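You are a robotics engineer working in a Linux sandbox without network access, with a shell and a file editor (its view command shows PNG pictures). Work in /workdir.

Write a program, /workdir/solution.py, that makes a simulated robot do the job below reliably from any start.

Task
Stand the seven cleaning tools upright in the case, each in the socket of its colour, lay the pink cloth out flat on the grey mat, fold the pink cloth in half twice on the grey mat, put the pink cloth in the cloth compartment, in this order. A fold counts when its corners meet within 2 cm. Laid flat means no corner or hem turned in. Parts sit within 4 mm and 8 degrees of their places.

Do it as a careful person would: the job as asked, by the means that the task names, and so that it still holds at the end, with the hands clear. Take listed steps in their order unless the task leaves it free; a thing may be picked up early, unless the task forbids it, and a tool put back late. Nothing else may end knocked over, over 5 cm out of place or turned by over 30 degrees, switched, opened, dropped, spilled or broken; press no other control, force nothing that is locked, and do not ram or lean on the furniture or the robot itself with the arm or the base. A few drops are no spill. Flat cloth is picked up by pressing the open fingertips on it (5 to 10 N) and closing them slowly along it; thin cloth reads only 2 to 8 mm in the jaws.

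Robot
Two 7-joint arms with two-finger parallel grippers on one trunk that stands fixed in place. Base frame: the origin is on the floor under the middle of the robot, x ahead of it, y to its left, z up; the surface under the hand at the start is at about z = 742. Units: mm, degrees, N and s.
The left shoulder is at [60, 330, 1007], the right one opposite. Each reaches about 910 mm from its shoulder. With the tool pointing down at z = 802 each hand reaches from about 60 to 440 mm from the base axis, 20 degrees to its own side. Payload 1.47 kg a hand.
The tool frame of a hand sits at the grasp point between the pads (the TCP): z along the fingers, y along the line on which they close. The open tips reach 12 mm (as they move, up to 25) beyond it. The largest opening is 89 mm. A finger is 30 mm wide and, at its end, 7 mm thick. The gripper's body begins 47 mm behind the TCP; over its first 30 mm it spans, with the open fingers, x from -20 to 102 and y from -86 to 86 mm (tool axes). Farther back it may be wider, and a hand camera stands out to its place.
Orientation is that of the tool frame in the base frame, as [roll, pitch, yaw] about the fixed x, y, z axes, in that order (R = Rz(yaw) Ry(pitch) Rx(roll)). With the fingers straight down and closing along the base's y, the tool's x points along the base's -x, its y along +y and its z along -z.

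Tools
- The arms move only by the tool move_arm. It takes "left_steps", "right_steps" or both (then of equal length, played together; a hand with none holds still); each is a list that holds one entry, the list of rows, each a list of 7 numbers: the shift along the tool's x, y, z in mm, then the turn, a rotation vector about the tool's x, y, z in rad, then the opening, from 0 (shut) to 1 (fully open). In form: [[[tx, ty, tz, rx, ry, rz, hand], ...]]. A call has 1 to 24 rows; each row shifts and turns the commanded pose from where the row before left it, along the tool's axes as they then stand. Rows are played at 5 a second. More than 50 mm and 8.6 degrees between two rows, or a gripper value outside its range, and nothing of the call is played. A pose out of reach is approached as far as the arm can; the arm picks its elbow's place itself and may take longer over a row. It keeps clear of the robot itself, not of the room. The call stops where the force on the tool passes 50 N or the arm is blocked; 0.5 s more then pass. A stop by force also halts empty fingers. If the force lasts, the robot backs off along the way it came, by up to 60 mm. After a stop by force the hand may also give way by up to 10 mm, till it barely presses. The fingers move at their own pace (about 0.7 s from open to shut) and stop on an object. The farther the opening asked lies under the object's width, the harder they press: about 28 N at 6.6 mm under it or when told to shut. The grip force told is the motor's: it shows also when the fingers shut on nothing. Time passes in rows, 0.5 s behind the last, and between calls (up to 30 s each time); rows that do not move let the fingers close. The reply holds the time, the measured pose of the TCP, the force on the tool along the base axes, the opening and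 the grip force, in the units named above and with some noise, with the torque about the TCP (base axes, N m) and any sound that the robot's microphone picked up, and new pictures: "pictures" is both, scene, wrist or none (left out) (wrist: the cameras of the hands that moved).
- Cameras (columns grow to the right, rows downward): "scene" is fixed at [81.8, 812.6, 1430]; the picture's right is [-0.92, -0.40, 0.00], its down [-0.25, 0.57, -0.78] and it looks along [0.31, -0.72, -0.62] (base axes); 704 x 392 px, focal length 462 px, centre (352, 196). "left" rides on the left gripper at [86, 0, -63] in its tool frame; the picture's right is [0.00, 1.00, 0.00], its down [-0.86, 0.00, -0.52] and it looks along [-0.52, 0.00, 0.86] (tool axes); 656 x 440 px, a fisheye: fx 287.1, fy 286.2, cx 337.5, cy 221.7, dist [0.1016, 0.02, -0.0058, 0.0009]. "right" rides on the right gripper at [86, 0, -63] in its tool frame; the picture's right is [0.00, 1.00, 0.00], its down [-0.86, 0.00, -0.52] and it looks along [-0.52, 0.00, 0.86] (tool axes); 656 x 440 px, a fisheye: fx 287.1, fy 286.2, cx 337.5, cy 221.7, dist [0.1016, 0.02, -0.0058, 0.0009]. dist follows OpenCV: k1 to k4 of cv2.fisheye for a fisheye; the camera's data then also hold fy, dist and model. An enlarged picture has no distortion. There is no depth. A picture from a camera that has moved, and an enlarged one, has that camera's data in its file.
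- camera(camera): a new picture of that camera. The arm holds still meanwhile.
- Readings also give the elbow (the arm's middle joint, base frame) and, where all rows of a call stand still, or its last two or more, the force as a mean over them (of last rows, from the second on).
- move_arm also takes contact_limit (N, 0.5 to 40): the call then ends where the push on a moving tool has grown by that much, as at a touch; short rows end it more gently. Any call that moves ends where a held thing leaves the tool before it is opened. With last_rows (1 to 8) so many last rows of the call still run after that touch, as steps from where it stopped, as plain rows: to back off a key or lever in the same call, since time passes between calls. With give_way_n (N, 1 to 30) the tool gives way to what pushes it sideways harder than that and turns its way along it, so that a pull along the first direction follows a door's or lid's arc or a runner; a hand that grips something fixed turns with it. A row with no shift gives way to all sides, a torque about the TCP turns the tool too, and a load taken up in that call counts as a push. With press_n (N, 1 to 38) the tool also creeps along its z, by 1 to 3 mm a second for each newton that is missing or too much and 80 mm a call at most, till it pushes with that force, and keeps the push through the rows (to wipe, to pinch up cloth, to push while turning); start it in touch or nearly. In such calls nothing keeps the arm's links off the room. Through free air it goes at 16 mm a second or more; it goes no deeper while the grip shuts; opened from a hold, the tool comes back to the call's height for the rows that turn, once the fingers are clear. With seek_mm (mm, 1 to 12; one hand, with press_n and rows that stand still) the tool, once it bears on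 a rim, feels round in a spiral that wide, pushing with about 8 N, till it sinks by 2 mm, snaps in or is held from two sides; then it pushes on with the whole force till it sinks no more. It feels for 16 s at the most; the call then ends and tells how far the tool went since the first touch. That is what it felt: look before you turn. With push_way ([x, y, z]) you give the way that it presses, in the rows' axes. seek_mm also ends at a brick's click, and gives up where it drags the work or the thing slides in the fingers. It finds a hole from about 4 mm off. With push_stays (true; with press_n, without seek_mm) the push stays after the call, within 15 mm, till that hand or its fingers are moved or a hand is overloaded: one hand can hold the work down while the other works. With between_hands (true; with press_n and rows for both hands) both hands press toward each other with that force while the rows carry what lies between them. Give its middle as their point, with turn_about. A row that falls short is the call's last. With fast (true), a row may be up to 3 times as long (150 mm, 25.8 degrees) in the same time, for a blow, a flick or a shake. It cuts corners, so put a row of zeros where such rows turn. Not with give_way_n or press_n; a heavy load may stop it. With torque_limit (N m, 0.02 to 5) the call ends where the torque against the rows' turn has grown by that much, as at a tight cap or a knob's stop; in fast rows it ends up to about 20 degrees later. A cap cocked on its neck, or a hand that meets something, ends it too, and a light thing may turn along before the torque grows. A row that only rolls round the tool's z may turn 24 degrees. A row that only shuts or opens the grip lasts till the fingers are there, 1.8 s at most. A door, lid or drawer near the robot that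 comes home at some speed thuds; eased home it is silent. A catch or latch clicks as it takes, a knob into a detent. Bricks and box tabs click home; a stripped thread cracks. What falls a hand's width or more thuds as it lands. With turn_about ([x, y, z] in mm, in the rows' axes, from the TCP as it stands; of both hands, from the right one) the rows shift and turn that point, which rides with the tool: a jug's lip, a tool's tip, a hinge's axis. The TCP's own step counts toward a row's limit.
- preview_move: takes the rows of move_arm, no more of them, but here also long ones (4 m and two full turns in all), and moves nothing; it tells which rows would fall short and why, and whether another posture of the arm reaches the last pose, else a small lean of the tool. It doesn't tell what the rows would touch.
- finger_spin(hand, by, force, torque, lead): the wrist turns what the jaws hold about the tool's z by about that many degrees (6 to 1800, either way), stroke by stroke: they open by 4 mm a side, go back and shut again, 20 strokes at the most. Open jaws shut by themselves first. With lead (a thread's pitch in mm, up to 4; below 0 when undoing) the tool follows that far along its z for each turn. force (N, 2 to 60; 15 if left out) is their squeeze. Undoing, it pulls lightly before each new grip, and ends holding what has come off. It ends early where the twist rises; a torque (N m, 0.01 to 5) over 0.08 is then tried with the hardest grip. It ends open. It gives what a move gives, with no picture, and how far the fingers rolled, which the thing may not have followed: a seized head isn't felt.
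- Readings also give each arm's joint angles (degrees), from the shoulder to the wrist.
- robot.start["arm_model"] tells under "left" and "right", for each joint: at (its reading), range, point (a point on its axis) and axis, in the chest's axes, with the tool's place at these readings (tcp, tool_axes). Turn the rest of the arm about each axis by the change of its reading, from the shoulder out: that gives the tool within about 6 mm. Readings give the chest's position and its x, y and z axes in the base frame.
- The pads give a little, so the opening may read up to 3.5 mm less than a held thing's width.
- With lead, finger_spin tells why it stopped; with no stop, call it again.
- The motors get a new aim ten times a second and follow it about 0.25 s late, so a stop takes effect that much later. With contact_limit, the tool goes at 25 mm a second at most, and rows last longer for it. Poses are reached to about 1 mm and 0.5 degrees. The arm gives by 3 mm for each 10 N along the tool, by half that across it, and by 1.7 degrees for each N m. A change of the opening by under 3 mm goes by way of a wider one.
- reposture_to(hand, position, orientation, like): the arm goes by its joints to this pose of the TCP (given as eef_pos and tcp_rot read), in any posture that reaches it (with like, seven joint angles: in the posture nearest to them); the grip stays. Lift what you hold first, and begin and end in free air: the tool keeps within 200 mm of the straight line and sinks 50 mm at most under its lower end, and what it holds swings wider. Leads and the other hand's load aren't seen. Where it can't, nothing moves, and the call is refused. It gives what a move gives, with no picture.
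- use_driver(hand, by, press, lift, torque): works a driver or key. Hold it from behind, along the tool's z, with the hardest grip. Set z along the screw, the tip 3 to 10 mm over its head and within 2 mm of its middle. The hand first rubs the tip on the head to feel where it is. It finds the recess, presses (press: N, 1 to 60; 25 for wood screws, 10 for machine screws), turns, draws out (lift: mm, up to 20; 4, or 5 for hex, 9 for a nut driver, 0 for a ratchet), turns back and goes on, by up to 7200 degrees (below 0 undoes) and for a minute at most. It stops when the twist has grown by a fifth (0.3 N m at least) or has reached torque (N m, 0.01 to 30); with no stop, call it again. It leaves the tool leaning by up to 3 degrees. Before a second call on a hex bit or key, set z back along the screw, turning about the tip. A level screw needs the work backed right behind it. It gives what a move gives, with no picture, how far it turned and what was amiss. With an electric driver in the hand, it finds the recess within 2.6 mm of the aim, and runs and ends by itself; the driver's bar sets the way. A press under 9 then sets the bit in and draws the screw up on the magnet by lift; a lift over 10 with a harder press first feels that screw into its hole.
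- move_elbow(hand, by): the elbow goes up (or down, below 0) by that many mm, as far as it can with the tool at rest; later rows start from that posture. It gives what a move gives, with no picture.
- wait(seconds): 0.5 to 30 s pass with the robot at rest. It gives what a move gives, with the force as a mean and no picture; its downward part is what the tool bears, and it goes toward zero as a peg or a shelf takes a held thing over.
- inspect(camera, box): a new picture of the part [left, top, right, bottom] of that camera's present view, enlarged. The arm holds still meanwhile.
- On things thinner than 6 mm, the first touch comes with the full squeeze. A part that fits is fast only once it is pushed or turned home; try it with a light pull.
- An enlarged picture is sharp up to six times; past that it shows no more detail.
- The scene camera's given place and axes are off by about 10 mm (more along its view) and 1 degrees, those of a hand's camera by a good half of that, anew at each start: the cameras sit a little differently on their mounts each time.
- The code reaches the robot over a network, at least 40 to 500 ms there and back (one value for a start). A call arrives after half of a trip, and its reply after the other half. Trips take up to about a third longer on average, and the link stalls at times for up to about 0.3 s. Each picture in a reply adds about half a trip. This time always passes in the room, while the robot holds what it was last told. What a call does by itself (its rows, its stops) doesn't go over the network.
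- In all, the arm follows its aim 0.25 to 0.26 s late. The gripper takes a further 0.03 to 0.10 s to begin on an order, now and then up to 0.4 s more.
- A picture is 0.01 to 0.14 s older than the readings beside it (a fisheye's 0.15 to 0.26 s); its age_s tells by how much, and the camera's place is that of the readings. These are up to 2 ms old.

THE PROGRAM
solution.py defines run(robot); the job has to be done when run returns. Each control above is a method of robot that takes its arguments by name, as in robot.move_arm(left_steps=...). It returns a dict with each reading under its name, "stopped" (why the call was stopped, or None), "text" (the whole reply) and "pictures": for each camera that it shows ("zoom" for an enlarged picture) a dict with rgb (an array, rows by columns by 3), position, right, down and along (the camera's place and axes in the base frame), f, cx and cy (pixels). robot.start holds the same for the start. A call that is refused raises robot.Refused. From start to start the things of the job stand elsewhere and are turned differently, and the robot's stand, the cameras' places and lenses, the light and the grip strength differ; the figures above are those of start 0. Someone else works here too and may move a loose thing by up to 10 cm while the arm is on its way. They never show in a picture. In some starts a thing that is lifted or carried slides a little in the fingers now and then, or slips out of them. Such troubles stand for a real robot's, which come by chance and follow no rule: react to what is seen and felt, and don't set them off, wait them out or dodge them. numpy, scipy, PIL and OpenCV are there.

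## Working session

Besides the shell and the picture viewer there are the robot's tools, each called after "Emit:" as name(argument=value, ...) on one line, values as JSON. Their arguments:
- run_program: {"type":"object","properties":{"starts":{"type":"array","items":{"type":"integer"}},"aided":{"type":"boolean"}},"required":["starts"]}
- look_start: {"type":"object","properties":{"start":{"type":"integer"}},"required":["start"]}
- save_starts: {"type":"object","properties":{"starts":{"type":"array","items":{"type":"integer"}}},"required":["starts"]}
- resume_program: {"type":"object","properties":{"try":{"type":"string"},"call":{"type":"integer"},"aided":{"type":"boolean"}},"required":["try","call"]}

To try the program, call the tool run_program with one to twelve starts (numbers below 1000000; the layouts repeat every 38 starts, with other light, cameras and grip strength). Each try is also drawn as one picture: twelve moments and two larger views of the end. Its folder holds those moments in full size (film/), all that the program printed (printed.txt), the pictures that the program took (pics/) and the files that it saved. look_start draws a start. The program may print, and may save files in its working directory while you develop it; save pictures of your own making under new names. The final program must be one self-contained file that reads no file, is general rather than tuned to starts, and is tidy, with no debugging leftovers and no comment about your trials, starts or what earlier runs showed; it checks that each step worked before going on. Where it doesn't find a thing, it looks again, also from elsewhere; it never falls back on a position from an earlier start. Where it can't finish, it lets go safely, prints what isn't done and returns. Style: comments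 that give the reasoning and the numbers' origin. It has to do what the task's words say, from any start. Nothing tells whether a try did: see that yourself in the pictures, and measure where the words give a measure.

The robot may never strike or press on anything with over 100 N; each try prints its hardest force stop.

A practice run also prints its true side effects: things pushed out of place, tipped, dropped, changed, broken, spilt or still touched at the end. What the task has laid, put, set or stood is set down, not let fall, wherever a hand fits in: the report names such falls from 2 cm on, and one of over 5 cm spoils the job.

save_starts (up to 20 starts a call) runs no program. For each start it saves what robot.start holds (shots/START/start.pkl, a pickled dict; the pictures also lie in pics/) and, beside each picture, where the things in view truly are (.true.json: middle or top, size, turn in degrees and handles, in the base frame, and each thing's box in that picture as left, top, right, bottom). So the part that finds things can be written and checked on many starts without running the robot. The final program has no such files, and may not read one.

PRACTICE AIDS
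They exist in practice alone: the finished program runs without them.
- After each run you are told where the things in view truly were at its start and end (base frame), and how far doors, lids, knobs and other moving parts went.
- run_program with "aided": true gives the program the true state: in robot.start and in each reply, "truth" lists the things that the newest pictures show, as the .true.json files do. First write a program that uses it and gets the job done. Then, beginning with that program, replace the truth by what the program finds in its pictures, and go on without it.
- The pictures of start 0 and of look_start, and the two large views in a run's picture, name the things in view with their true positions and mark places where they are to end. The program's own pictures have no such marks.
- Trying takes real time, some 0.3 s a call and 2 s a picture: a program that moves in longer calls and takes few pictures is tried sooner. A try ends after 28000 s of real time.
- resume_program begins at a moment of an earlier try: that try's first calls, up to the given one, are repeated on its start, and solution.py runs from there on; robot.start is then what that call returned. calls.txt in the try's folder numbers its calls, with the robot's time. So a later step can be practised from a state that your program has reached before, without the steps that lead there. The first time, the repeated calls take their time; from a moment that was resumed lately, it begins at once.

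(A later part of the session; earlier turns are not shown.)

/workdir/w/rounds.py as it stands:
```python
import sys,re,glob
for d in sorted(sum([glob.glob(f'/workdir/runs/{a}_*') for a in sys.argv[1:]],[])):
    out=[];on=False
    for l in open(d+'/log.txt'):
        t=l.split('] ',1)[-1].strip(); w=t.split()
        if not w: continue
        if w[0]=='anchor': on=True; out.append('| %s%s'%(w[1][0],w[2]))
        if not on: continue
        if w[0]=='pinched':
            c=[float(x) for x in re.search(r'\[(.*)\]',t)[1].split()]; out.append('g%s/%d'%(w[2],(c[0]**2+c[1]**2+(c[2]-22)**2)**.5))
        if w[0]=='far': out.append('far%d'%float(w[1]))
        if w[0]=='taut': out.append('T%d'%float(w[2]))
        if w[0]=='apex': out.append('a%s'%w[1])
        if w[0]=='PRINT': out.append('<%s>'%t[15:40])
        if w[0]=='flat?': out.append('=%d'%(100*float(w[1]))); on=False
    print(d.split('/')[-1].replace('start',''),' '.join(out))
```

```bash
cd /workdir; grep -v "   \. " runs/100_start308/log.txt | grep -n -E "red|PRINT|fit \[|STOP|stop" | cut -c1-200 | awk 'NR>=28 && NR<=75'; cat w/dev.py | head -120
```

```text
84:[233 341s]     fit [ 1.2 -1.7 -3.2] 0.67 1.0
85:[233 341s]   refit red air duster [-1.1 -1.8  0. ] [0.9 1.1 0. ]LYING[-0.  1.  0.]
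87:[236 344s]     fit [ 0.8 -0.6 -2.8] 0.44 1.0
88:[236 344s]   refit red air duster [ 2.8 -0.4  0. ] [  1.7 -20.8   0. ]LYING[ 0.1 -1.   0. ]
89:[236 344s]     fit [ 0.8 -1.4 -3.1] 0.64 1.0
90:[236 344s]   refit red air duster [-1.4 -1.6  0. ] [0.4 1.4 0. ]LYING[-0.1  1.   0. ]
92:[236 344s] grip red air duster l 62
93:[241 350s]     fit [ 1.4 -1.3 -3.4] 0.45 0.61
94:[241 350s]   refit red air duster [ 3.9 -1.1  0. ] [  2.2 -21.5   0. ]LYING[ 0. -1.  0.]
95:[248 365s] PRINT Setback: stopped in row 4 (left hand): the force on the tool passed its limit at 50 N (the readings are from after the stop); the commanded pose is now the measured one
103:[272 400s]   spot red air duster 4 [ -0.6 -29.2   0. ]LYING[ 0.1 -1.   0. ]
104:[275 409s]     fit [ 2.3  8.7 -5.5] 0.47 0.96
105:[275 409s]   refit red air duster [6.2 9.  0. ] [  0.6 -20.5   0. ]LYING[ 0. -1.  0.]
106:[275 409s]     fit [ 2.4 -1.2 -5.6] 0.5 0.82
107:[275 409s]   refit red air duster [-1.6 -1.4  0. ] [ 0.6 -7.4  0. ]LYING[-0.  1.  0.]
109:[278 413s]     fit [ 2.6  8.7 -6. ] 0.5 1.0
110:[278 413s]   refit red air duster [6.9 8.9 0. ] [  0.9 -20.6   0. ]LYING[ 0. -1.  0.]
111:[278 413s]     fit [ 2.7 -6.  -6.2] 0.49 0.46
112:[278 413s]   refit red air duster [-1.7 -6.2  0. ] [  1.  -12.3   0. ]LYING[0. 1. 0.]
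114:[281 416s]     fit [ 2.5  8.9 -5.9] 0.43 1.0
115:[281 416s]   refit red air duster [6.7 9.1 0. ] [  0.8 -20.4   0. ]LYING[ 0. -1.  0.]
116:[281 416s]     fit [  2.6 -17.4  -5.4] 0.32 0.29
117:[281 416s]   refit red air duster None None
119:[281 416s] grip red air duster l 62
120:[286 423s]     fit [ 1.9  8.7 -6.3] 0.48 1.0
121:[286 423s]   refit red air duster [6.4 8.9 0. ] [  0.1 -20.5   0. ]LYING[-0. -1.  0.]
129:[313 463s]   spot red air duster 4 [-12.1  19.5   0.5]
130:[313 463s] grip red air duster l 0
131:[318 474s]     fit [6.3 2.1] 0.1 0.0
132:[318 474s]   refit red air duster None None
133:[318 474s] PRINT Setback: the red air duster is no longer where it was
141:[335 493s]   spot red air duster 4 [-12.1  22.5   0.5]
142:[335 493s] grip red air duster l 0
143:[340 504s]     fit [ 1.8 10.7] 0.09 0.0
144:[340 504s]   refit red air duster None None
145:[340 504s] PRINT Setback: the red air duster is no longer where it was
153:[357 524s]   spot red air duster 4 [-12.1  22.5   0.5]
154:[357 524s] grip red air duster l 0
155:[362 535s]     fit [ 1.9 10.6] 0.09 0.0
156:[362 535s]   refit red air duster None None
157:[362 535s] PRINT Setback: the red air duster is no longer where it was
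165:[379 555s]   spot red air duster 4 [-12.1  22.5   0.5]
166:[379 555s] grip red air duster l 0
167:[384 566s]     fit [ 1.6 10.3] 0.09 0.0
168:[384 566s]   refit red air duster None None
169:[384 566s] PRINT Setback: the red air duster is no longer where it was
177:[401 586s]   spot red air duster 4 [-12.1  22.5   0.5]
178:[401 586s] grip red air duster l 0
# ---- development hooks (not part of the final program)
import builtins, time as _time, traceback, pickle, json as _json
np.set_printoptions(precision=1, suppress=True, linewidth=250)
_log = open('log.txt', 'w'); TRUTH = {}; _N = [0]; _T0 = _time.time(); _SIM=[0]
def log(*a): builtins.print('[%d %.0fs]' % (_N[0], _SIM[0]), *[round(float(v),2) if isinstance(v,(float,np.floating)) else v for v in a], file=_log, flush=True)
def print(*a, **k): log('PRINT', *a)
class Spy:
    def __init__(s, robot):
        s._r = robot; s.Refused = robot.Refused; s.start = dict(robot.start); s._note(robot.start)
        if s.start.get('time_s') != 0.0:
            s.start = dict(s.wait(seconds=0.5)); s.start['pictures'] = {c: s.camera(camera=c)['pictures'][c] for c in ('left', 'right', 'scene')}
    def _note(s, r):
        for t in r.get('truth') or []: TRUTH[t['name']] = t
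        _SIM[0] = r.get('time_s', _SIM[0])
    def __getattr__(s, name):
        def call(**kw):
            t = _time.time(); r = getattr(s._r, name)(**kw); _N[0] += 1; s._note(r)
            if name in ('move_arm', 'reposture_to', 'move_elbow'):
                hs = [h for h in ('left', 'right') if h + '_steps' in kw or kw.get('hand') == h]
                log('  .', name[-5:], len(kw.get(hs[0] + '_steps', [[]])[0]), {k: v for k, v in kw.items() if 'steps' not in k and name == 'move_arm'} or '', '%.0fr' % (_time.time() - t),
                    *['%s %s F%s%s g%.1f/%.0f J%s' % (h[0].upper(), np.array(r[h + '_eef_pos']), np.array(r[h + '_force']), ' M%s rot%s' % (np.rint(100 * np.array(r[h + '_moment']) @ Rotation.from_euler('xyz', r[h + '_tcp_rot'], degrees=True).as_matrix()).astype(int), np.degrees(np.arcsin(Rotation.from_euler('xyz', r[h + '_tcp_rot'], degrees=True).as_matrix()[2, :2]))) if 'press_n' in kw else '', r[h + '_finger_gap'], r[h + '_grasp_force'], np.round(r[h + '_joint angles']).astype(int)) for h in hs], r['text'].split('time_s')[0].strip()[:260].replace('\n', ' '), (r['stopped'] or '')[:110])
            return r
        return call
def ctruth():
    t = TRUTH.get('pink cloth'); return np.array(t['own_corners']) if t else np.zeros((0, 3))
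_seen = Outline.seen.__func__
def _draw(o):
    view, middle, half, z, n, C = o._dev; pitch = half / 250
    im = view.resample(view.rgb, level_grid(middle, half, z, pitch)); im = np.ascontiguousarray((255 * np.clip(im / 255,0,1) ** .75).astype('u1').transpose(1, 0, 2)[::-1, ::-1, ::-1])
    px = lambda p: tuple(np.rint(250 - (np.array(p)[:2] - middle[:2])[::-1] / pitch).astype(int).tolist())
    for p, h in zip(o.points[::8], o.heights[::8]):
        if h > 3: cv2.circle(im, px(p), 2, (255, 100, 0) if h < 11 else (0, 0, 255), -1)
    for i, c in enumerate(C):
        p = px(view.on_level(view.project(c), z)); cv2.circle(im, p, 7, (0, 255, 255), 1); cv2.putText(im, str(i) + ('^%d' % (c[2] - 742) if c[2] > 746 else ''), (p[0] - 20, p[1] - 9), 0, .7, (0, 255, 255), 2)
    for c in o.corners:
        if c.promise > .03: cv2.circle(im, px(c.at), 2, (0, 255, 0), -1); cv2.putText(im, '%d' % (100 * c.promise), px(c.at + 25 * pitch * c.sides.sum(0)), 0, .7, (0, 255, 0), 2)
    del o.__dict__['corners']
    for p in getattr(o, '_marks', []):
        for y in (-27, 27): cv2.line(im, px(p.to_base([-15, y, 24])), px(p.to_base([15, y, 24])), (255, 255, 255), 2)
    cv2.imwrite('%s%04d.png' % ('o' if half > 150 else 'c', n), im)
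def _seen2(cls, view, middle, half, z=MAT_Z):
    o = _seen(cls, view, middle, half, z)
    if half > 400 or o is None: return o
    o._dev = view, middle, half, z, _N[0], ctruth(); _draw(o)
    pickle.dump(dict(pic={k: v for k, v in view.picture.items() if k != 'rgb'}, png=cv2.imencode('.png', view.picture['rgb'])[1], position=view.position, axes=view.axes, middle=middle, half=half, z=z, truth=ctruth(), open=TRUTH.get('pink cloth', {}).get('lies_open')), open('o%04d.pkl' % _N[0], 'wb'))
    if half > 150: log('outline area', o.share, 'open', TRUTH.get('pink cloth', {}).get('lies_open'), 'top', TRUTH.get('pink cloth', {}).get('top_z'), 'truth', ctruth().astype(int).tolist())
    return o
Outline.seen = classmethod(_seen2)
_fit_mount = fit_mount
def fit_mount(s, c, d):
    r = _fit_mount(s, c, d); log('mount', np.round(r[0], 2).tolist(), r[1].middle, r[1].turn, 'err', np.round(r[2], 2).tolist(), [len(x[1]) for x in s]); return r
def _safe(f, *a, **k):
    try: f(*a, **k)
    except TimeoutError: raise
    except Exception as e: log('HOOKFAIL', repr(e))
def _hook(obj, name, after):
    f = getattr(obj, name) if not isinstance(obj, dict) else obj[name]
    def g(*a, **k):
        r = f(*a, **k); _safe(after, r, *a, **k); return r
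    if isinstance(obj, dict): obj[name] = g
    else: setattr(obj, name, g)
def terr(t): return None if t is None else str((t.at(t.kind.height / 2) - TRUTH[t.kind.name]["centre"]) if t.kind.name in TRUTH else t.foot) + ("" if t.upright else "LYING" + str(t.axis))
_hook(Site, 'spot_tool', lambda r, s, k, v, *a: a or log('  spot', k.name, len(v), terr(r)))
_hook(Site, 'follow_case', lambda r, s, v: log('  case', r, len(ring_middles(v, s.case)), s.case.middle, s.case.turn))
_hook(globals(), 'refit_tool', lambda r, v, t: log('  refit', t.kind.name, r and r.foot - t.foot, terr(r)))
_hook(globals(), 'refit_held', lambda r, v, t, p: log('  held', t.kind.name, r and (r.foot - t.foot) @ p.axes))
_hook(Packer, 'choose_grip', lambda g, s, t: None)

def _pre(obj, name, before):
    f = getattr(obj, name)
    def g(*a, **k): _safe(before, *a, **k); return f(*a, **k)
    setattr(obj, name, g)
_pre(Packer, 'take', lambda s, g, p: log('grip', g.kind.name, g.hand.name[0], g.tilt))
def shot(v, tag='t'): cv2.imwrite('%s%04d.png' % (tag, _N[0]), np.asarray(v.picture['rgb'])[..., ::-1])
def tipshot(hand): hand.rig.settle(); shot(hand.look_closely(hand.pose.to_base(TIP + np.array([[0, -55, -30], [30, 75, 45]]))))
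def sceneshot(site, pts):
    rig=site.rig
    if not hasattr(site,'sv'): site.sv=View(rig.robot.camera(camera='scene')['pictures']['scene'],np.zeros(6))
    p=np.clip(site.sv.project(pts),0,site.sv.size-1); shot(View(rig.robot.inspect(camera='scene',box=[int(v) for v in (*p.min(0),*p.max(0))])['pictures']['zoom'],np.zeros(6)),'s')
def _after_pinch(r, s, poses, *a, **k):
    for h in poses:
        tipshot(h); log('pinched', h.name[0], h.gap, 'corner', min((h.pose.to_local(c) - TIP for c in ctruth()), key=length, default=None))
def _mark(s, hold, o, *a):
    o._marks = list(hold.poses.values()); hasattr(o, '_dev') and _draw(o)
def cspread():
    C = ctruth(); return sorted(int(length(a - b)) for a, b in itertools.combinations(C, 2) if length(a - b) < 120), (C[:, 2] - 742).tolist()
_hook(Handler, 'pinch', _after_pinch)
_pre(Handler, 'hover', _mark)
_hook(Outline, 'measure_heights', lambda r, o, *a: hasattr(o, '_dev') and _draw(o))
_hook(Handler, 'stretch', lambda r, s, h, *a: log('taut', *[length(np.subtract(*(p.to_base(TIP) for p in x.poses.values()))) for x in (h, r)]))
def stage(site, name, hands=None, pic=False):
    rig = site.rig; hands = hands or rig.hands
    if pic:
        T = np.array([h.tip for h in hands]); sceneshot(site, np.r_[T + [120, 120, 20], T - [120, 120, -20], at_height(T + [120, 120, 0], 742), at_height(T - [120, 120, 0], 742)])
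    else: rig.robot.camera(camera='scene')
    C = ctruth(); log('STAGE', name, cspread()[0], 'top', TRUTH['pink cloth']['top_z'] - 742, *[h.name[0] + str(length(C - h.tip).astype(int)) for h in hands], (C - [0, 0, 742]).astype(int).tolist())
```

```bash
cd /workdir; awk -F'[][ ]' '$2>=205 && $2<=256' runs/100_start308/log.txt | grep -v -E "spot|fit \[" | cut -c1-230; ls runs/100_start308/pics | awk -F_ '$1>=228 && $1<=320' | tr '\n' ' '; grep -n "Kind(" src/*.py; grep -n "class Kind" -A32 src/30_find.py src/10_base.py | cut -d- -f3- | head -50
```

```text
[205 300s]   refit red air duster [ 0.5 -5.4  0. ] [0.4 0.1 0.5]
[206 301s]   . e_arm 1  0r L [597.8 529.8 883. ] F[-0.1  0.2  0.1] g43.6/0 J[-24  24   4  99  -2  57   2]  
[207 302s]   . e_arm 1  0r L [599.  530.5 875.9] F[ 0.  -0.5 -0.4] g43.6/0 J[-24  25   4  98  -2  56   2]  
[208 305s]   . e_arm 13 {'contact_limit': 4} 2r L [598.9 532.8 827.1] F[0.6 0.3 0.3] g43.6/0 J[-24  30   4 101  -2  50   1]  
[209 306s]   . e_arm 4  1r L [598.9 532.8 827.1] F[0.2 0.4 1.4] g33.9/20 J[-24  29   3 102  -2  49   1]  
[210 309s]   . e_arm 5  2r L [600.3 531.9 938. ] F[ 0.1  0.2 -0.5] g26.0/0 J[-24  22   3  93  -1  65   1]  stopped in row 5 (left hand): the held thing left the tool; the commanded pose is now the measured one
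[210 309s] PRINT Setback: stopped in row 5 (left hand): the held thing left the tool; the commanded pose is now the measured one
[211 310s]   . e_arm 1  1r L [600.4 530.8 949.8] F[ 0.4  0.  -1.3] g26.0/0 J[-23  21   3  92  -1  67   1]  
[212 312s]   . e_arm 6  1r L [ 360.7  501.4 1029.3] F[-0.4 -0.3  0. ] g88.8/0 J[-28 -26  -2 132  -1  74  -4]  
[213 315s]   . e_arm 8  1r L [ 595.9  248.2 1061.7] F[-0.5 -0.6 -0.8] g88.8/0 J[ -9  -5  17 115   2  47  -2]  
[215 316s]   case True 4 [717.8 302.8] 44.07
[216 319s]   . e_arm 6  2r L [ 589.5  524.6 1058.8] F[-0.5  0.1  0. ] g88.8/0 J[-22  13   2  87   0  75   0]  
[219 322s]   . e_arm 4  1r L [ 516.8  374.8 1061.9] F[-0.1 -0.1 -1.1] g88.8/0 J[-14  -8   8 112   1  71  -1]  
[222 325s]   . e_arm 4  1r L [ 592.5  225.1 1060.1] F[ 0.7  0.4 -1.2] g88.8/0 J[-4  9 17 93 -2 74  1]  
[225 328s]   . e_arm 4  1r L [ 520.3   75.5 1060. ] F[-0.4 -0.1 -0.2] g88.8/0 J[ 5  6 25 97 -3 73  2]  
[228 336s]   . e_arm 10  4r L [490.1 508.4 937.2] F[-0.3  0.3 -0.2] g88.8/0 J[-22 -14  -1 152  -1   9   1]  
[230 337s]   refit red air duster [ 3.2 -0.5  0. ] [  1.8 -20.9   0. ]LYING[ 0.1 -1.   0. ]
[230 337s]   refit red air duster [-1.  -1.8  0. ] [0.6 1.1 0. ]LYING[-0.1  1.   0. ]
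[230 337s] way [51.5 63.2] [  1.4 -20.2   0. ]LYING[ 0.1 -1.   0. ]
[231 340s]   . e_arm 4  1r L [568.3 464.6 950. ] F[0.7 0.4 0.3] g88.8/0 J[-29   5  23 119 -34  50  37]  
[233 341s]   refit red air duster [3.1 7.7 0. ] [  1.6 -12.7   0. ]LYING[ 0. -1.  0.]
[233 341s]   refit red air duster [-1.1 -1.8  0. ] [0.9 1.1 0. ]LYING[-0.  1.  0.]
[233 341s] way [102.2 130.3] [  1.4 -20.2   0. ]LYING[ 0.1 -1.   0. ]
[234 343s]   . e_arm 5  1r L [517.2 596.9 948.9] F[ 0.3 -0.3  0.3] g88.8/0 J[-47   6   9 118  31  49 -35]  
[236 344s]   refit red air duster [ 2.8 -0.4  0. ] [  1.7 -20.8   0. ]LYING[ 0.1 -1.   0. ]
[236 344s]   refit red air duster [-1.4 -1.6  0. ] [0.4 1.4 0. ]LYING[-0.1  1.   0. ]
[236 344s] way [146.6 194.5] [  1.4 -20.2   0. ]LYING[ 0.1 -1.   0. ]
[236 344s] grip red air duster l 62
[237 345s]   . e_arm 1  1r L [516.8 597.7 948.5] F[ 0.2 -0.1 -0.8] g88.8/0 J[-47   6   9 118  31  49 -35]  
[238 349s]   . e_arm 13  2r L [598.9 578.9 822.8] F[ 0.7 -0.9  0. ] g43.8/0 J[-36  44   3  78  23  74  50]  
[241 350s]   refit red air duster [ 3.9 -1.1  0. ] [  2.2 -21.5   0. ]LYING[ 0. -1.  0.]
[242 351s]   . e_arm 1  1r L [601.7 575.7 816.3] F[0.5 0.3 0.5] g43.8/0 J[-35  46   3  76  21  75  49]  
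[243 352s]   . e_arm 1  1r L [602.  576.2 808. ] F[-0.5 -0.1 -0.6] g43.8/0 J[-35  47   4  76  21  74  48]  
[244 354s]   . e_arm 9 {'contact_limit': 4} 1r L [601.3 574.8 770.8] F[-0.1 -0.5 -0.2] g43.8/0 J[-35  50   3  76  22  71  47]  
[245 356s]   . e_arm 4  1r L [601.2 574.8 772.2] F[-0.2 -0.2  1.7] g33.9/20 J[-35  50   3  76  22  71  47]  
[246 358s]   . e_arm 3  2r L [602.9 575.5 845.4] F[-0.4  0.1 -0.9] g33.9/21 J[-35  45   3  73  21  79  50]  
[247 363s]   . e_arm 24  5r L [527.1 459.6 849.1] F[ 0.4 -0.8 -0.3] g33.9/21 J[ -73   20   38  134   78   50 -143]  
[248 365s]   . e_arm 4  2r L [530.  462.1 764.7] F[-1.1 -0.4  2.7] g33.7/20 J[ -71   36   36  129   78   43 -155]  stopped in row 4 (left hand): the force on the tool passed its limit at 50 N (the readings are from after the 
[248 365s] PRINT Setback: stopped in row 4 (left hand): the force on the tool passed its limit at 50 N (the readings are from after the stop); the commanded pose is now the measured one
[249 366s]   . e_arm 4  1r L [531.1 460.5 855. ] F[-0.1  0.4 -0.9] g33.7/20 J[ -73   19   39  134   78   50 -143]  
[250 372s]   . e_arm 24  4r L [600.6 576.2 854.1] F[-0.5  0.1  0. ] g33.7/20 J[-35  44   3  73  21  80  50]  
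[251 372s]   . e_arm 2  1r L [602.1 575.6 796.2] F[ 0.3 -0.2  0. ] g33.7/21 J[-35  48   3  75  22  74  47]  
[252 376s]   . e_arm 18 {'contact_limit': 3} 3r L [601.5 574.5 773.7] F[-0.1  0.1  0.6] g33.7/20 J[-36  50   4  76  21  71  47]  stopped in row 15 (left hand): the force on the tool changed by as much as was asked; the commanded p
[253 378s]   . e_arm 3  1r L [600.6 574.2 773.6] F[-0.6 -0.1  0.5] g43.9/0 J[-36  50   5  77  21  71  47]  
[254 379s]   . e_arm 5  1r L [600.  576.4 827.2] F[0.5 1.2 0.2] g43.9/0 J[-36  45   4  75  21  76  49]  
[255 381s]   . e_arm 6  1r L [600.6 574.5 888.2] F[-0.4 -0.1 -0.1] g50.0/0 J[-36  41   4  72  21  83  52]  
[256 382s]   . e_arm 2  1r L [602.5 576.8 948.8] F[ 0.2  0.6 -0.8] g50.0/0 J[-36  40   4  64  21  92  54]  
238_left.json 238_left.png 239_zoom.json 239_zoom.png 250_zoom.json 250_zoom.png 253_left.json 253_left.png 256_left.json 256_left.png 260_left.json 260_left.png 263_left.json 263_left.png 266_zoom.json 266_zoom.png 269_zoom.json 269_zoom.png 273_zoom.json 273_zoom.png 277_left.json 277_left.png 278_zoom.json 278_zoom.png 299_zoom.json 299_zoom.png 302_left.json 302_left.png 305_left.json 305_left.png 308_left.json 308_left.png 311_left.json 311_left.png 315_zoom.json 315_zoom.png 318_zoom.json 318_zoom.png src/10_base.py:63:    Kind("green gel pot", 129, (-69, 23), 18, ((18.3, 44), (18.3, 54.5), (16.8, 56))),
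src/10_base.py:64:    Kind("purple dropper bottle", 268, (-122, -62), 13, ((13, 52), (7, 58.5), (7, 68), (2.5, 79))),
src/10_base.py:65:    Kind("yellow keyboard brush", 42, (-69, 69), 10, ((10, 58), (8.2, 66), (8, 86))),
src/10_base.py:66:    Kind("blue screen spray", 222, (-122, 62), 16, ((16, 74), (8, 82), (6, 86), (6, 96), (5, 97))),
src/10_base.py:67:    Kind("teal lens pen", 181, (-69, -69), 9.5, ((9.8, 64), (9.8, 74.5), (8.3, 76))),
src/10_base.py:68:    Kind("orange swab tube", 19, (-69, -26), 12, ((12.3, 72), (12.3, 82.5), (10.8, 84))),
src/10_base.py:69:    Kind("red air duster", 2, (-122, 0), 17, ((17, 82), (8, 90), (6, 94), (6, 104), (5, 105))),
src/10_base.py:40:class Kind:
    """A cleaning tool: a coloured cylinder with a neutral top, and the socket it belongs in."""
    name: str
    hue: float          # of body and ring, in white light
    socket: tuple       # in the case's axes
    radius: float
    rims: tuple         # (radius, height) of each edge round it, from the top of the body up

    @property
    def body(self):
        return self.rims[0][1]

    @property
    def height(self):
        return self.rims[-1][1]

    @property
    def shoulder(self):
        """The height up to which it has its full width."""
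        return max(height for radius, height in self.rims if radius >= self.radius)


KINDS = (       # in packing order: those held lowest go first, while there is most room
    Kind("green gel pot", 129, (-69, 23), 18, ((18.3, 44), (18.3, 54.5), (16.8, 56))),
    Kind("purple dropper bottle", 268, (-122, -62), 13, ((13, 52), (7, 58.5), (7, 68), (2.5, 79))),
    Kind("yellow keyboard brush", 42, (-69, 69), 10, ((10, 58), (8.2, 66), (8, 86))),
    Kind("blue screen spray", 222, (-122, 62), 16, ((16, 74), (8, 82), (6, 86), (6, 96), (5, 97))),
    Kind("teal lens pen", 181, (-69, -69), 9.5, ((9.8, 64), (9.8, 74.5), (8.3, 76))),
    Kind("orange swab tube", 19, (-69, -26), 12, ((12.3, 72), (12.3, 82.5), (10.8, 84))),
    Kind("red air duster", 2, (-122, 0), 17, ((17, 82), (8, 90), (6, 94), (6, 104), (5, 105))),
)
```

```bash
cd /workdir; python3 w/rounds.py 100; echo; cat w/fe.py; echo; cat w/hooks.py; cat w/exp4.py w/exp3.py
```

```text
100_304 
100_305 
100_306 
100_307 
100_308 
100_309 
100_310 
100_311 
100_312 
100_313 
100_314 
100_315 

import sys,re,glob,numpy as np,itertools
for d in sorted(sum([glob.glob(f'/workdir/runs/{a}_*') for a in sys.argv[1:]],[])):
    out='';on=False
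    for l in open(d+'/log.txt'):
        t=l.split('] ',1)[-1].strip()
        if t.startswith('fold ['): on=True; out+='\n'+d.split('/')[-1].replace('start','')+' '+re.search(r'\[[-\d, ]+\]',t[6:]).group().replace(' ','')
        if not on: continue
        if t.startswith('pinched'): out+=' g'+t.split()[2]
        if t.startswith(('ONCE','FOLDED')):
            C=np.array(eval(re.search(r'\[\[.*\]\]',t).group()))
            P=[(a,b) if a[2]>=b[2] else (b,a) for a,b in itertools.combinations(C,2) if np.linalg.norm(a-b)<120]
            if t[0]=='O': out+=' o%s'%t.split()[2]
            elif len(P)<=2: out+=' F1:%s '%t.split()[2]+''.join(str((a-b).tolist()).replace(' ','') for a,b in sorted(P,key=lambda p:-p[0][1]))
            else:
                C=C[np.argsort(C[:,2],kind='stable')]; out+=' F2:%s '%t.split()[2]+str((C[1:]-C[0]).tolist()).replace(' ','')
        if t.startswith('folded?'):
            a=[np.array(x.split(),float) for x in re.findall(r'\[(.*?)\]',t)]; out+=' s%s m%d'%(str(np.sort(a[0]).round().astype(int).tolist()).replace(' ',''),a[1].max())
        if t.startswith(('stow ','anchor')): on=False
    print(out,end='')
print()

def keep(v,h,tag='p',**k):
    pickle.dump(dict(pic={k: x for k, x in v.picture.items() if k != 'rgb'}, png=cv2.imencode('.png', v.picture['rgb'])[1], position=v.position, axes=v.axes, white=v.white, tip=h.tip, yaw=h.pose.yaw, truth=ctruth(), **k), open(tag+'%04d.pkl' % _N[0], 'wb')); shot(v,tag)
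_LAST=[None]; _HOLD=[None]; _BOOK=[None]
def rel(site,name,goal,hands=None):
    if hands:
        T=np.array([h.tip for h in hands]); sceneshot(site, np.r_[T+[100,100,30],T-[100,100,-30],at_height(T+[100,100,0],742),at_height(T-[100,100,0],742)])
    else: site.rig.robot.camera(camera='scene')
    C=ctruth(); log(name,'max',max(cspread()[0],default=0),np.c_[goal.to_local(C),C[:,2]-742].round().astype(int).tolist(),'top',TRUTH['pink cloth']['top_z']-742)
_pre(Handler,'lay',lambda s,hold,g,path:path==PACKET_PATH and (_HOLD.__setitem__(0,(hold,g)),rel(s.site,'hang',hold.frame,list(hold.poses))))
_hook(Handler,'lay',lambda r,s,hold,g,path:path==FOLD_PATH and rel(s.site,'ONCE',g))
_hook(Folder,'fold_once',lambda r,s,o:rel(s.site,'FOLDED',s.site.mat))
_hook(Folder,'scoop',lambda r,s,h,p:(rel(s.site,'scooped %.1f'%h.gap,s.site.mat),shot(h.look())))
_hook(Folder,'fold_again',lambda r,s,o:rel(s.site,'FOLDED',s.site.mat))
_hook(Folder,'tuck_in',lambda r,s:log('STOWED',r,cspread(),(s.site.case.to_local(ctruth())-COMPARTMENT_AT).round().tolist()))
def tipshot(h): pass
def _limit(s,*a):
    if _SIM[0]>LIMIT: raise TimeoutError
_pre(Folder,'spread',_limit); _pre(Folder,'draw_out',_limit)
LIMIT=9999
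_hook(Folder,'pat',lambda r,s,h,fr,*a:a or rel(s.site,'PATTED',s.site.mat))
def _afar(v,rig,pts):
    if pts.ndim==2: return shot(v,'b')
    p=pts.reshape(-1,3); W=View(rig.robot.start['pictures']['scene'],np.zeros(6)); z=View(rig.enlarge('scene',W,level_grid(p.mean(0),120,742,120)),np.zeros(6))
    im=np.ascontiguousarray(z.picture['rgb'][...,::-1]); cv2.polylines(im,[z.project(pts[[0,0,-1,-1],[0,-1,-1,0]]).astype('i4')],True,(0,255,0)); cv2.imwrite('k%04d.png'%_N[0],im)
    h=min(rig.hands,key=lambda h:h.gap); log('TEST',sorted((h.pose.to_local(ctruth())-TIP).round().astype(int).tolist(),key=lambda p:-p[2]))
_hook(Rig,'look_from_afar',_afar)
def tiplog(v,h,c,z):
    try: keep(v,h,'m' if z<744 else 'n',out=c.turn+180,z=z,at=c.middle); return 'true %d'%max(cspread()[0])
    except Exception as e: return ''
_run=run
def run(robot):
    try: _run(Spy(robot))
    except TimeoutError: log('TIME')
    except Exception: log(traceback.format_exc())
LIMIT=1000
Packer.step=lambda s: (s.site.tools or s.site.find_tools() or s.site.tools.update({k:s.site.socket(k) for k in KINDS if 0})) or True
_run=run
def run(robot):
    try: _run(Spy(robot))
    except TimeoutError: log('TIME')
    except Exception: log(traceback.format_exc())
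LIMIT=440
```

```bash
cd /workdir; grep -n -B7 "fell short" runs/100_start304/log.txt | cut -c1-330 | head -40
```

```text
332-[361 579s]   . e_arm 4  1r L [ 285.7 -237.8  785.2] F[-0.3 -1.1  0.2] g0.0/23 J[ 54  49  22  77 -22  68  -9] R [ 518.3 -240.6  785.6] F[-0.4  0.6  0.9] g0.0/21 J[ 13  25  -6 115  13  55 -92]  
333-[362 580s]   . e_arm 2  2r L [ 285.2 -236.9  774.1] F[ 0.3  0.5 -0.2] g0.0/22 J[ 54  50  22  77 -22  66  -9] R [ 520.4 -241.5  774.4] F[ 1.  -0.1  0.5] g0.0/21 J[ 12  26  -5 114  14  54 -92]  
334-[363 582s]   . e_arm 8 {'press_n': 5.0} 3r L [ 285.6 -236.   769.7] F[-1.2  1.7  4.1] M[-5  2  2] rot[-9.7  0.2] g0.0/23 J[ 54  50  22  78 -22  66  -9] R [ 519.5 -240.8  769. ] F[ 0.1 -0.7  4.8] M[2 1 2] rot[  6.9 -14.6] g0.0/22 J[ 12  27  -5 115  14  53 -92]  
335-[364 584s]   . e_arm 9 {'press_n': 5.0} 5r L [ 283.2 -287.2  769.5] F[0.4 4.9 6.8] M[ 4 -7 -2] rot[-9.9  0.1] g0.0/22 J[ 61  62  21  55 -22  75 -10] R [ 522.5 -287.1  768.1] F[-0.8  6.6  7.7] M[ 1 12 -3] rot[  7.3 -14.5] g0.0/22 J[  8  27  -6 115  13  54 -98]  
336-[365 586s]   . e_arm 4  2r L [ 282.4 -289.8  860. ] F[ 0.1 -0.4  1. ] g0.0/22 J[ 62  58  22  48 -20  87 -12] R [ 520.1 -293.4  860.7] F[ 0.   0.8 -0.3] g0.0/21 J[  8  17  -7 112  10  66 -94]  
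337-[366 587s]   . e_arm 2  1r L [ 281.3 -287.6  927.8] F[ 0.2 -1.3 -0.1] g0.0/22 J[ 60  49  23  52 -20  86 -12]  
338-[367 588s]   . e_arm 17  1r L [ 281.1 -286.4  927.7] F[0.1 0.  0. ] g6.0/0 J[ 60  49  23  53 -20  86 -12]  
339:[367 588s] PRINT Setback: the left arm fell short
--
403-[439 712s]   . e_arm 4  1r L [ 295.1 -280.4  786.7] F[ 0.2 -0.4 -0.5] g0.1/22 J[ 64  59  12  57 -14  75 -14] R [ 530.2 -255.6  785.1] F[-0.3 -0.1 -0.5] g0.0/20 J[ 10  26  -5 112  14  56 -94]  
404-[440 713s]   . e_arm 2  1r L [ 294.8 -279.5  773.5] F[ 0.9 -0.1  1.6] g0.1/23 J[ 64  60  12  57 -14  74 -14] R [ 529.7 -256.7  775.4] F[ 0.9 -0.4  0.2] g0.0/21 J[ 10  27  -5 113  14  55 -94]  
405-[441 716s]   . e_arm 8 {'press_n': 5.0} 3r L [ 295.  -279.1  769.8] F[-0.4  0.3  4.9] M[0 2 0] rot[-9.8 -0.2] g0.1/22 J[ 64  59  12  58 -14  73 -14] R [ 528.3 -256.   769.2] F[-0.5 -0.6  5.3] M[ 5 -5  2] rot[  7.6 -14.5] g0.0/21 J[ 10  28  -5 113  14  54 -94]  
406-[442 717s]   . e_arm 3 {'press_n': 5.0} 2r L [ 293.7 -292.3  769.4] F[0.7 3.6 6. ] M[ 4 -3 -2] rot[-10.1  -0.3] g0.1/23 J[ 65  64  12  50 -14  77 -14] R [ 530.  -265.   768.6] F[-2.3  4.6  6.8] M[ 5 10  1] rot[  7.9 -14.7] g0.0/20 J[  9  28  -5 113  14  54 -96]  
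407-[443 719s]   . e_arm 4  2r L [ 291.5 -292.   858.7] F[ 0.  -0.1  0.7] g0.1/23 J[ 64  54  13  54 -14  80 -14] R [ 531.7 -267.   861.3] F[ 0.   0.  -0.1] g0.0/20 J[  9  19  -6 109  11  67 -92]  
408-[444 720s]   . e_arm 2  1r L [ 290.7 -291.5  929.7] F[ 1.  -0.1  0.2] g0.1/23 J[ 64  50  13  50 -13  86 -15]  
409-[445 721s]   . e_arm 17  1r L [ 290.6 -291.3  929.3] F[-0.3 -0.7  0.4] g6.0/0 J[ 65  50  13  50 -13  86 -15]  
410:[445 721s] PRINT Setback: the left arm fell short
--
636-[695 1162s]   . e_arm 4  1r L [ 269.8 -257.5  785.2] F[0.5 0.2 0.7] g0.0/23 J[ 62  51  14  72 -15  69 -11] R [ 503.3 -252.3  784.4] F[ 0.1 -0.5 -0.3] g0.2/23 J[ 16  23 -11 118  16  55 -95]  
637-[696 1163s]   . e_arm 2  1r L [ 271.6 -258.9  772.8] F[-0.3 -0.5 -0.5] g0.0/23 J[ 62  52  14  71 -15  68 -11] R [ 502.8 -252.3  774.6] F[0.7 0.6 1. ] g0.2/23 J[ 16  24 -10 119  16  53 -96]  
638-[697 1165s]   . e_arm 8 {'press_n': 5.0} 4r L [ 271.3 -257.7  769.6] F[-2.6  2.3  6.2] M[-6  0 -3] rot[-9.7 -0. ] g0.0/23 J[ 62  52  14  72 -15  67 -11] R [ 501.9 -251.9  769.5] F[ 0.1 -1.   3.4] M[ 4 -8  3] rot[  7.2 -14.5] g0.2/23 J[ 16  24 -10 119  17  52 -96]  
639-[698 1167s]   . e_arm 6 {'press_n': 5.0} 5r L [ 268.6 -292.1  769.7] F[1.8 5.1 7.3] M[ 3 -6  1] rot[-9.9 -0.2] g0.0/23 J[ 66  61  13  56 -15  74 -11] R [ 506.3 -281.5  769.7] F[-1.1  5.5  7. ] M[5 7 1] rot[  7.6 -14.5] g0.2/22 J[ 13  25 -11 119  16  53 -99]  
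640-[699 1169s]   . e_arm 4  2r L [ 264.8 -293.8  858.9] F[-0.1 -0.1  0.3] g0.0/23 J[ 67  56  14  49 -14  85 -12] R [ 505.4 -285.4  861. ] F[-0.4  0.3  0. ] g0.2/22 J[ 13  14 -12 116  12  65 -95]  
641-[700 1170s]   . e_arm 2  1r L [ 264.3 -290.9  936.6] F[-0.1  0.3  0.9] g0.0/23 J[ 65  47  15  54 -14  85 -12]  
642-[701 1172s]   . e_arm 17  1r L [ 264.6 -289.8  937.2] F[-0.1  0.8 -0.1] g5.8/0 J[ 65  46  15  55 -14  85 -12]  
643:[701 1172s] PRINT Setback: the left arm fell short
```

```bash
cd /workdir; sed -n 339,352p runs/100_start304/log.txt | cut -c1-260; grep -E "^36[5-9]|^37[0-2]" runs/100_start304/calls.txt | cut -c1-300; cat w/rounds.py; cat w/sum.sh
```

```text
[367 588s] PRINT Setback: the left arm fell short
[368 589s]   . e_arm 1  1r R [ 519.9 -293.4  860.1] F[ 0.3 -0.8  0.2] g19.9/0 J[  8  17  -7 112  10  66 -94]  
[369 590s]   . e_arm 2  1r R [ 518.7 -292.7  949.5] F[ 0.4 -1.  -0.6] g19.9/0 J[  8  11  -7 105   8  79 -92]  
[370 594s]   . e_arm 16  2r R [ 362.4 -499.2 1029.8] F[-0.5  0.4 -0.3] g88.8/0 J[-13 -26 -13 131  -6  75   2]  
[371 597s]   . e_arm 10  1r L [ 277.4 -279.2 1129.9] F[-0.4 -0.1 -0.4] g0.1/23 J[ 57  30  25  56 -18  84 -12]  
[372 600s]   . e_arm 13  2r L [ 517.5 -260.9 1119.9] F[ 0.1 -0.3  0.5] g0.1/23 J[ 44  40  20  47 -21  66 -30]  
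[373 606s]   . e_arm 23  3r L [296.4 -43.2 790.7] F[-0.1 -0.3  0.2] g0.1/22 J[ 36  16  23 130 -16  41 -19]  
[374 607s]   . e_arm 4  1r L [294.9 -41.8 799.1] F[ 0.3  0.3 -0.1] g20.5/0 J[ 35  14  24 130 -15  42 -20]  
[375 608s]   . e_arm 4  1r L [293.8 -42.  881.7] F[ 0.4  0.6 -0.3] g20.5/0 J[ 34   4  26 127  -7  54 -26]  
[376 610s]   . e_arm 2  0r L [292.9 -41.6 948.4] F[-0.1 -0.2 -0.5] g20.5/0 J[ 33  -2  26 121  -4  65 -29]  
[377 614s]   . e_arm 15  2r L [ 363.4  498.9 1031.1] F[ 0.7  0.5 -0.8] g88.7/0 J[-12 -26 -14 131  -6  75   2]  
[378 616s]   . e_arm 8  1r R [ 350.3 -183.3 1079.8] F[0.3 0.9 0.9] g88.8/0 J[ 15 -42   8 138   7  71  -6]  
[381 617s] outline area 0.97 open 0.95 top 755.0 truth [[507, -4, 754], [260, -37, 752], [265, -304, 744], [518, -257, 755]]
[381 617s] flat? 0.97 [275.  265.2 268.7 277.1] [ 1.1 16.4  5.8  7.4]
365 585.8 s move_arm
366 586.9 s move_arm
367 588.2 s move_arm
368 589.4 s move_arm
369 590.5 s move_arm
370 594.4 s move_arm
371 597.1 s move_arm
372 600.5 s move_arm
import sys,re,glob
for d in sorted(sum([glob.glob(f'/workdir/runs/{a}_*') for a in sys.argv[1:]],[])):
    out=[];on=False
    for l in open(d+'/log.txt'):
        t=l.split('] ',1)[-1].strip(); w=t.split()
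        if not w: continue
        if w[0]=='anchor': on=True; out.append('| %s%s'%(w[1][0],w[2]))
        if not on: continue
        if w[0]=='pinched':
            c=[float(x) for x in re.search(r'\[(.*)\]',t)[1].split()]; out.append('g%s/%d'%(w[2],(c[0]**2+c[1]**2+(c[2]-22)**2)**.5))
        if w[0]=='far': out.append('far%d'%float(w[1]))
        if w[0]=='taut': out.append('T%d'%float(w[2]))
        if w[0]=='apex': out.append('a%s'%w[1])
        if w[0]=='PRINT': out.append('<%s>'%t[15:40])
        if w[0]=='flat?': out.append('=%d'%(100*float(w[1]))); on=False
    print(d.split('/')[-1].replace('start',''),' '.join(out))
#!/bin/bash
cd /workdir
for d in runs/$1_*; do echo -n "${d#runs/} "; grep -v '  \. ' $d/log.txt | grep -E '\] (anchor|again|TIPS|flat\?|pull|fold |ear|end |flip|stow |left\?|STOWED|PRINT|TIME|Traceback|HOOKFAIL)' | awk '{k=$3; if(k=="flat?") printf "%d ", $4*100; else if (k=="anchor") printf "A%s%s ", substr($4,1,1), $5; else if(k=="pull") printf "p"; else if (k=="end") {if(l!="end") printf "E"} else if (k=="PRINT") {t=$1 $2; $1=$2=$3=""; printf "<%s%s> ", t, substr($0,3,70)} else if (k=="TIPS") printf "T%d/%s ",$5,$7; else if (k=="again") printf "+%s ",substr($4,3,1); else if (k=="left?"||k=="STOWED") printf "%s%s ",k,$4; else printf "%s ", k; l=k}'; echo; done | sed 's/start//; s/Setback: //g' | cut -c1-700
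python3 w/fe.py $1 | cut -c1-200; python3 w/se2.py $1
```

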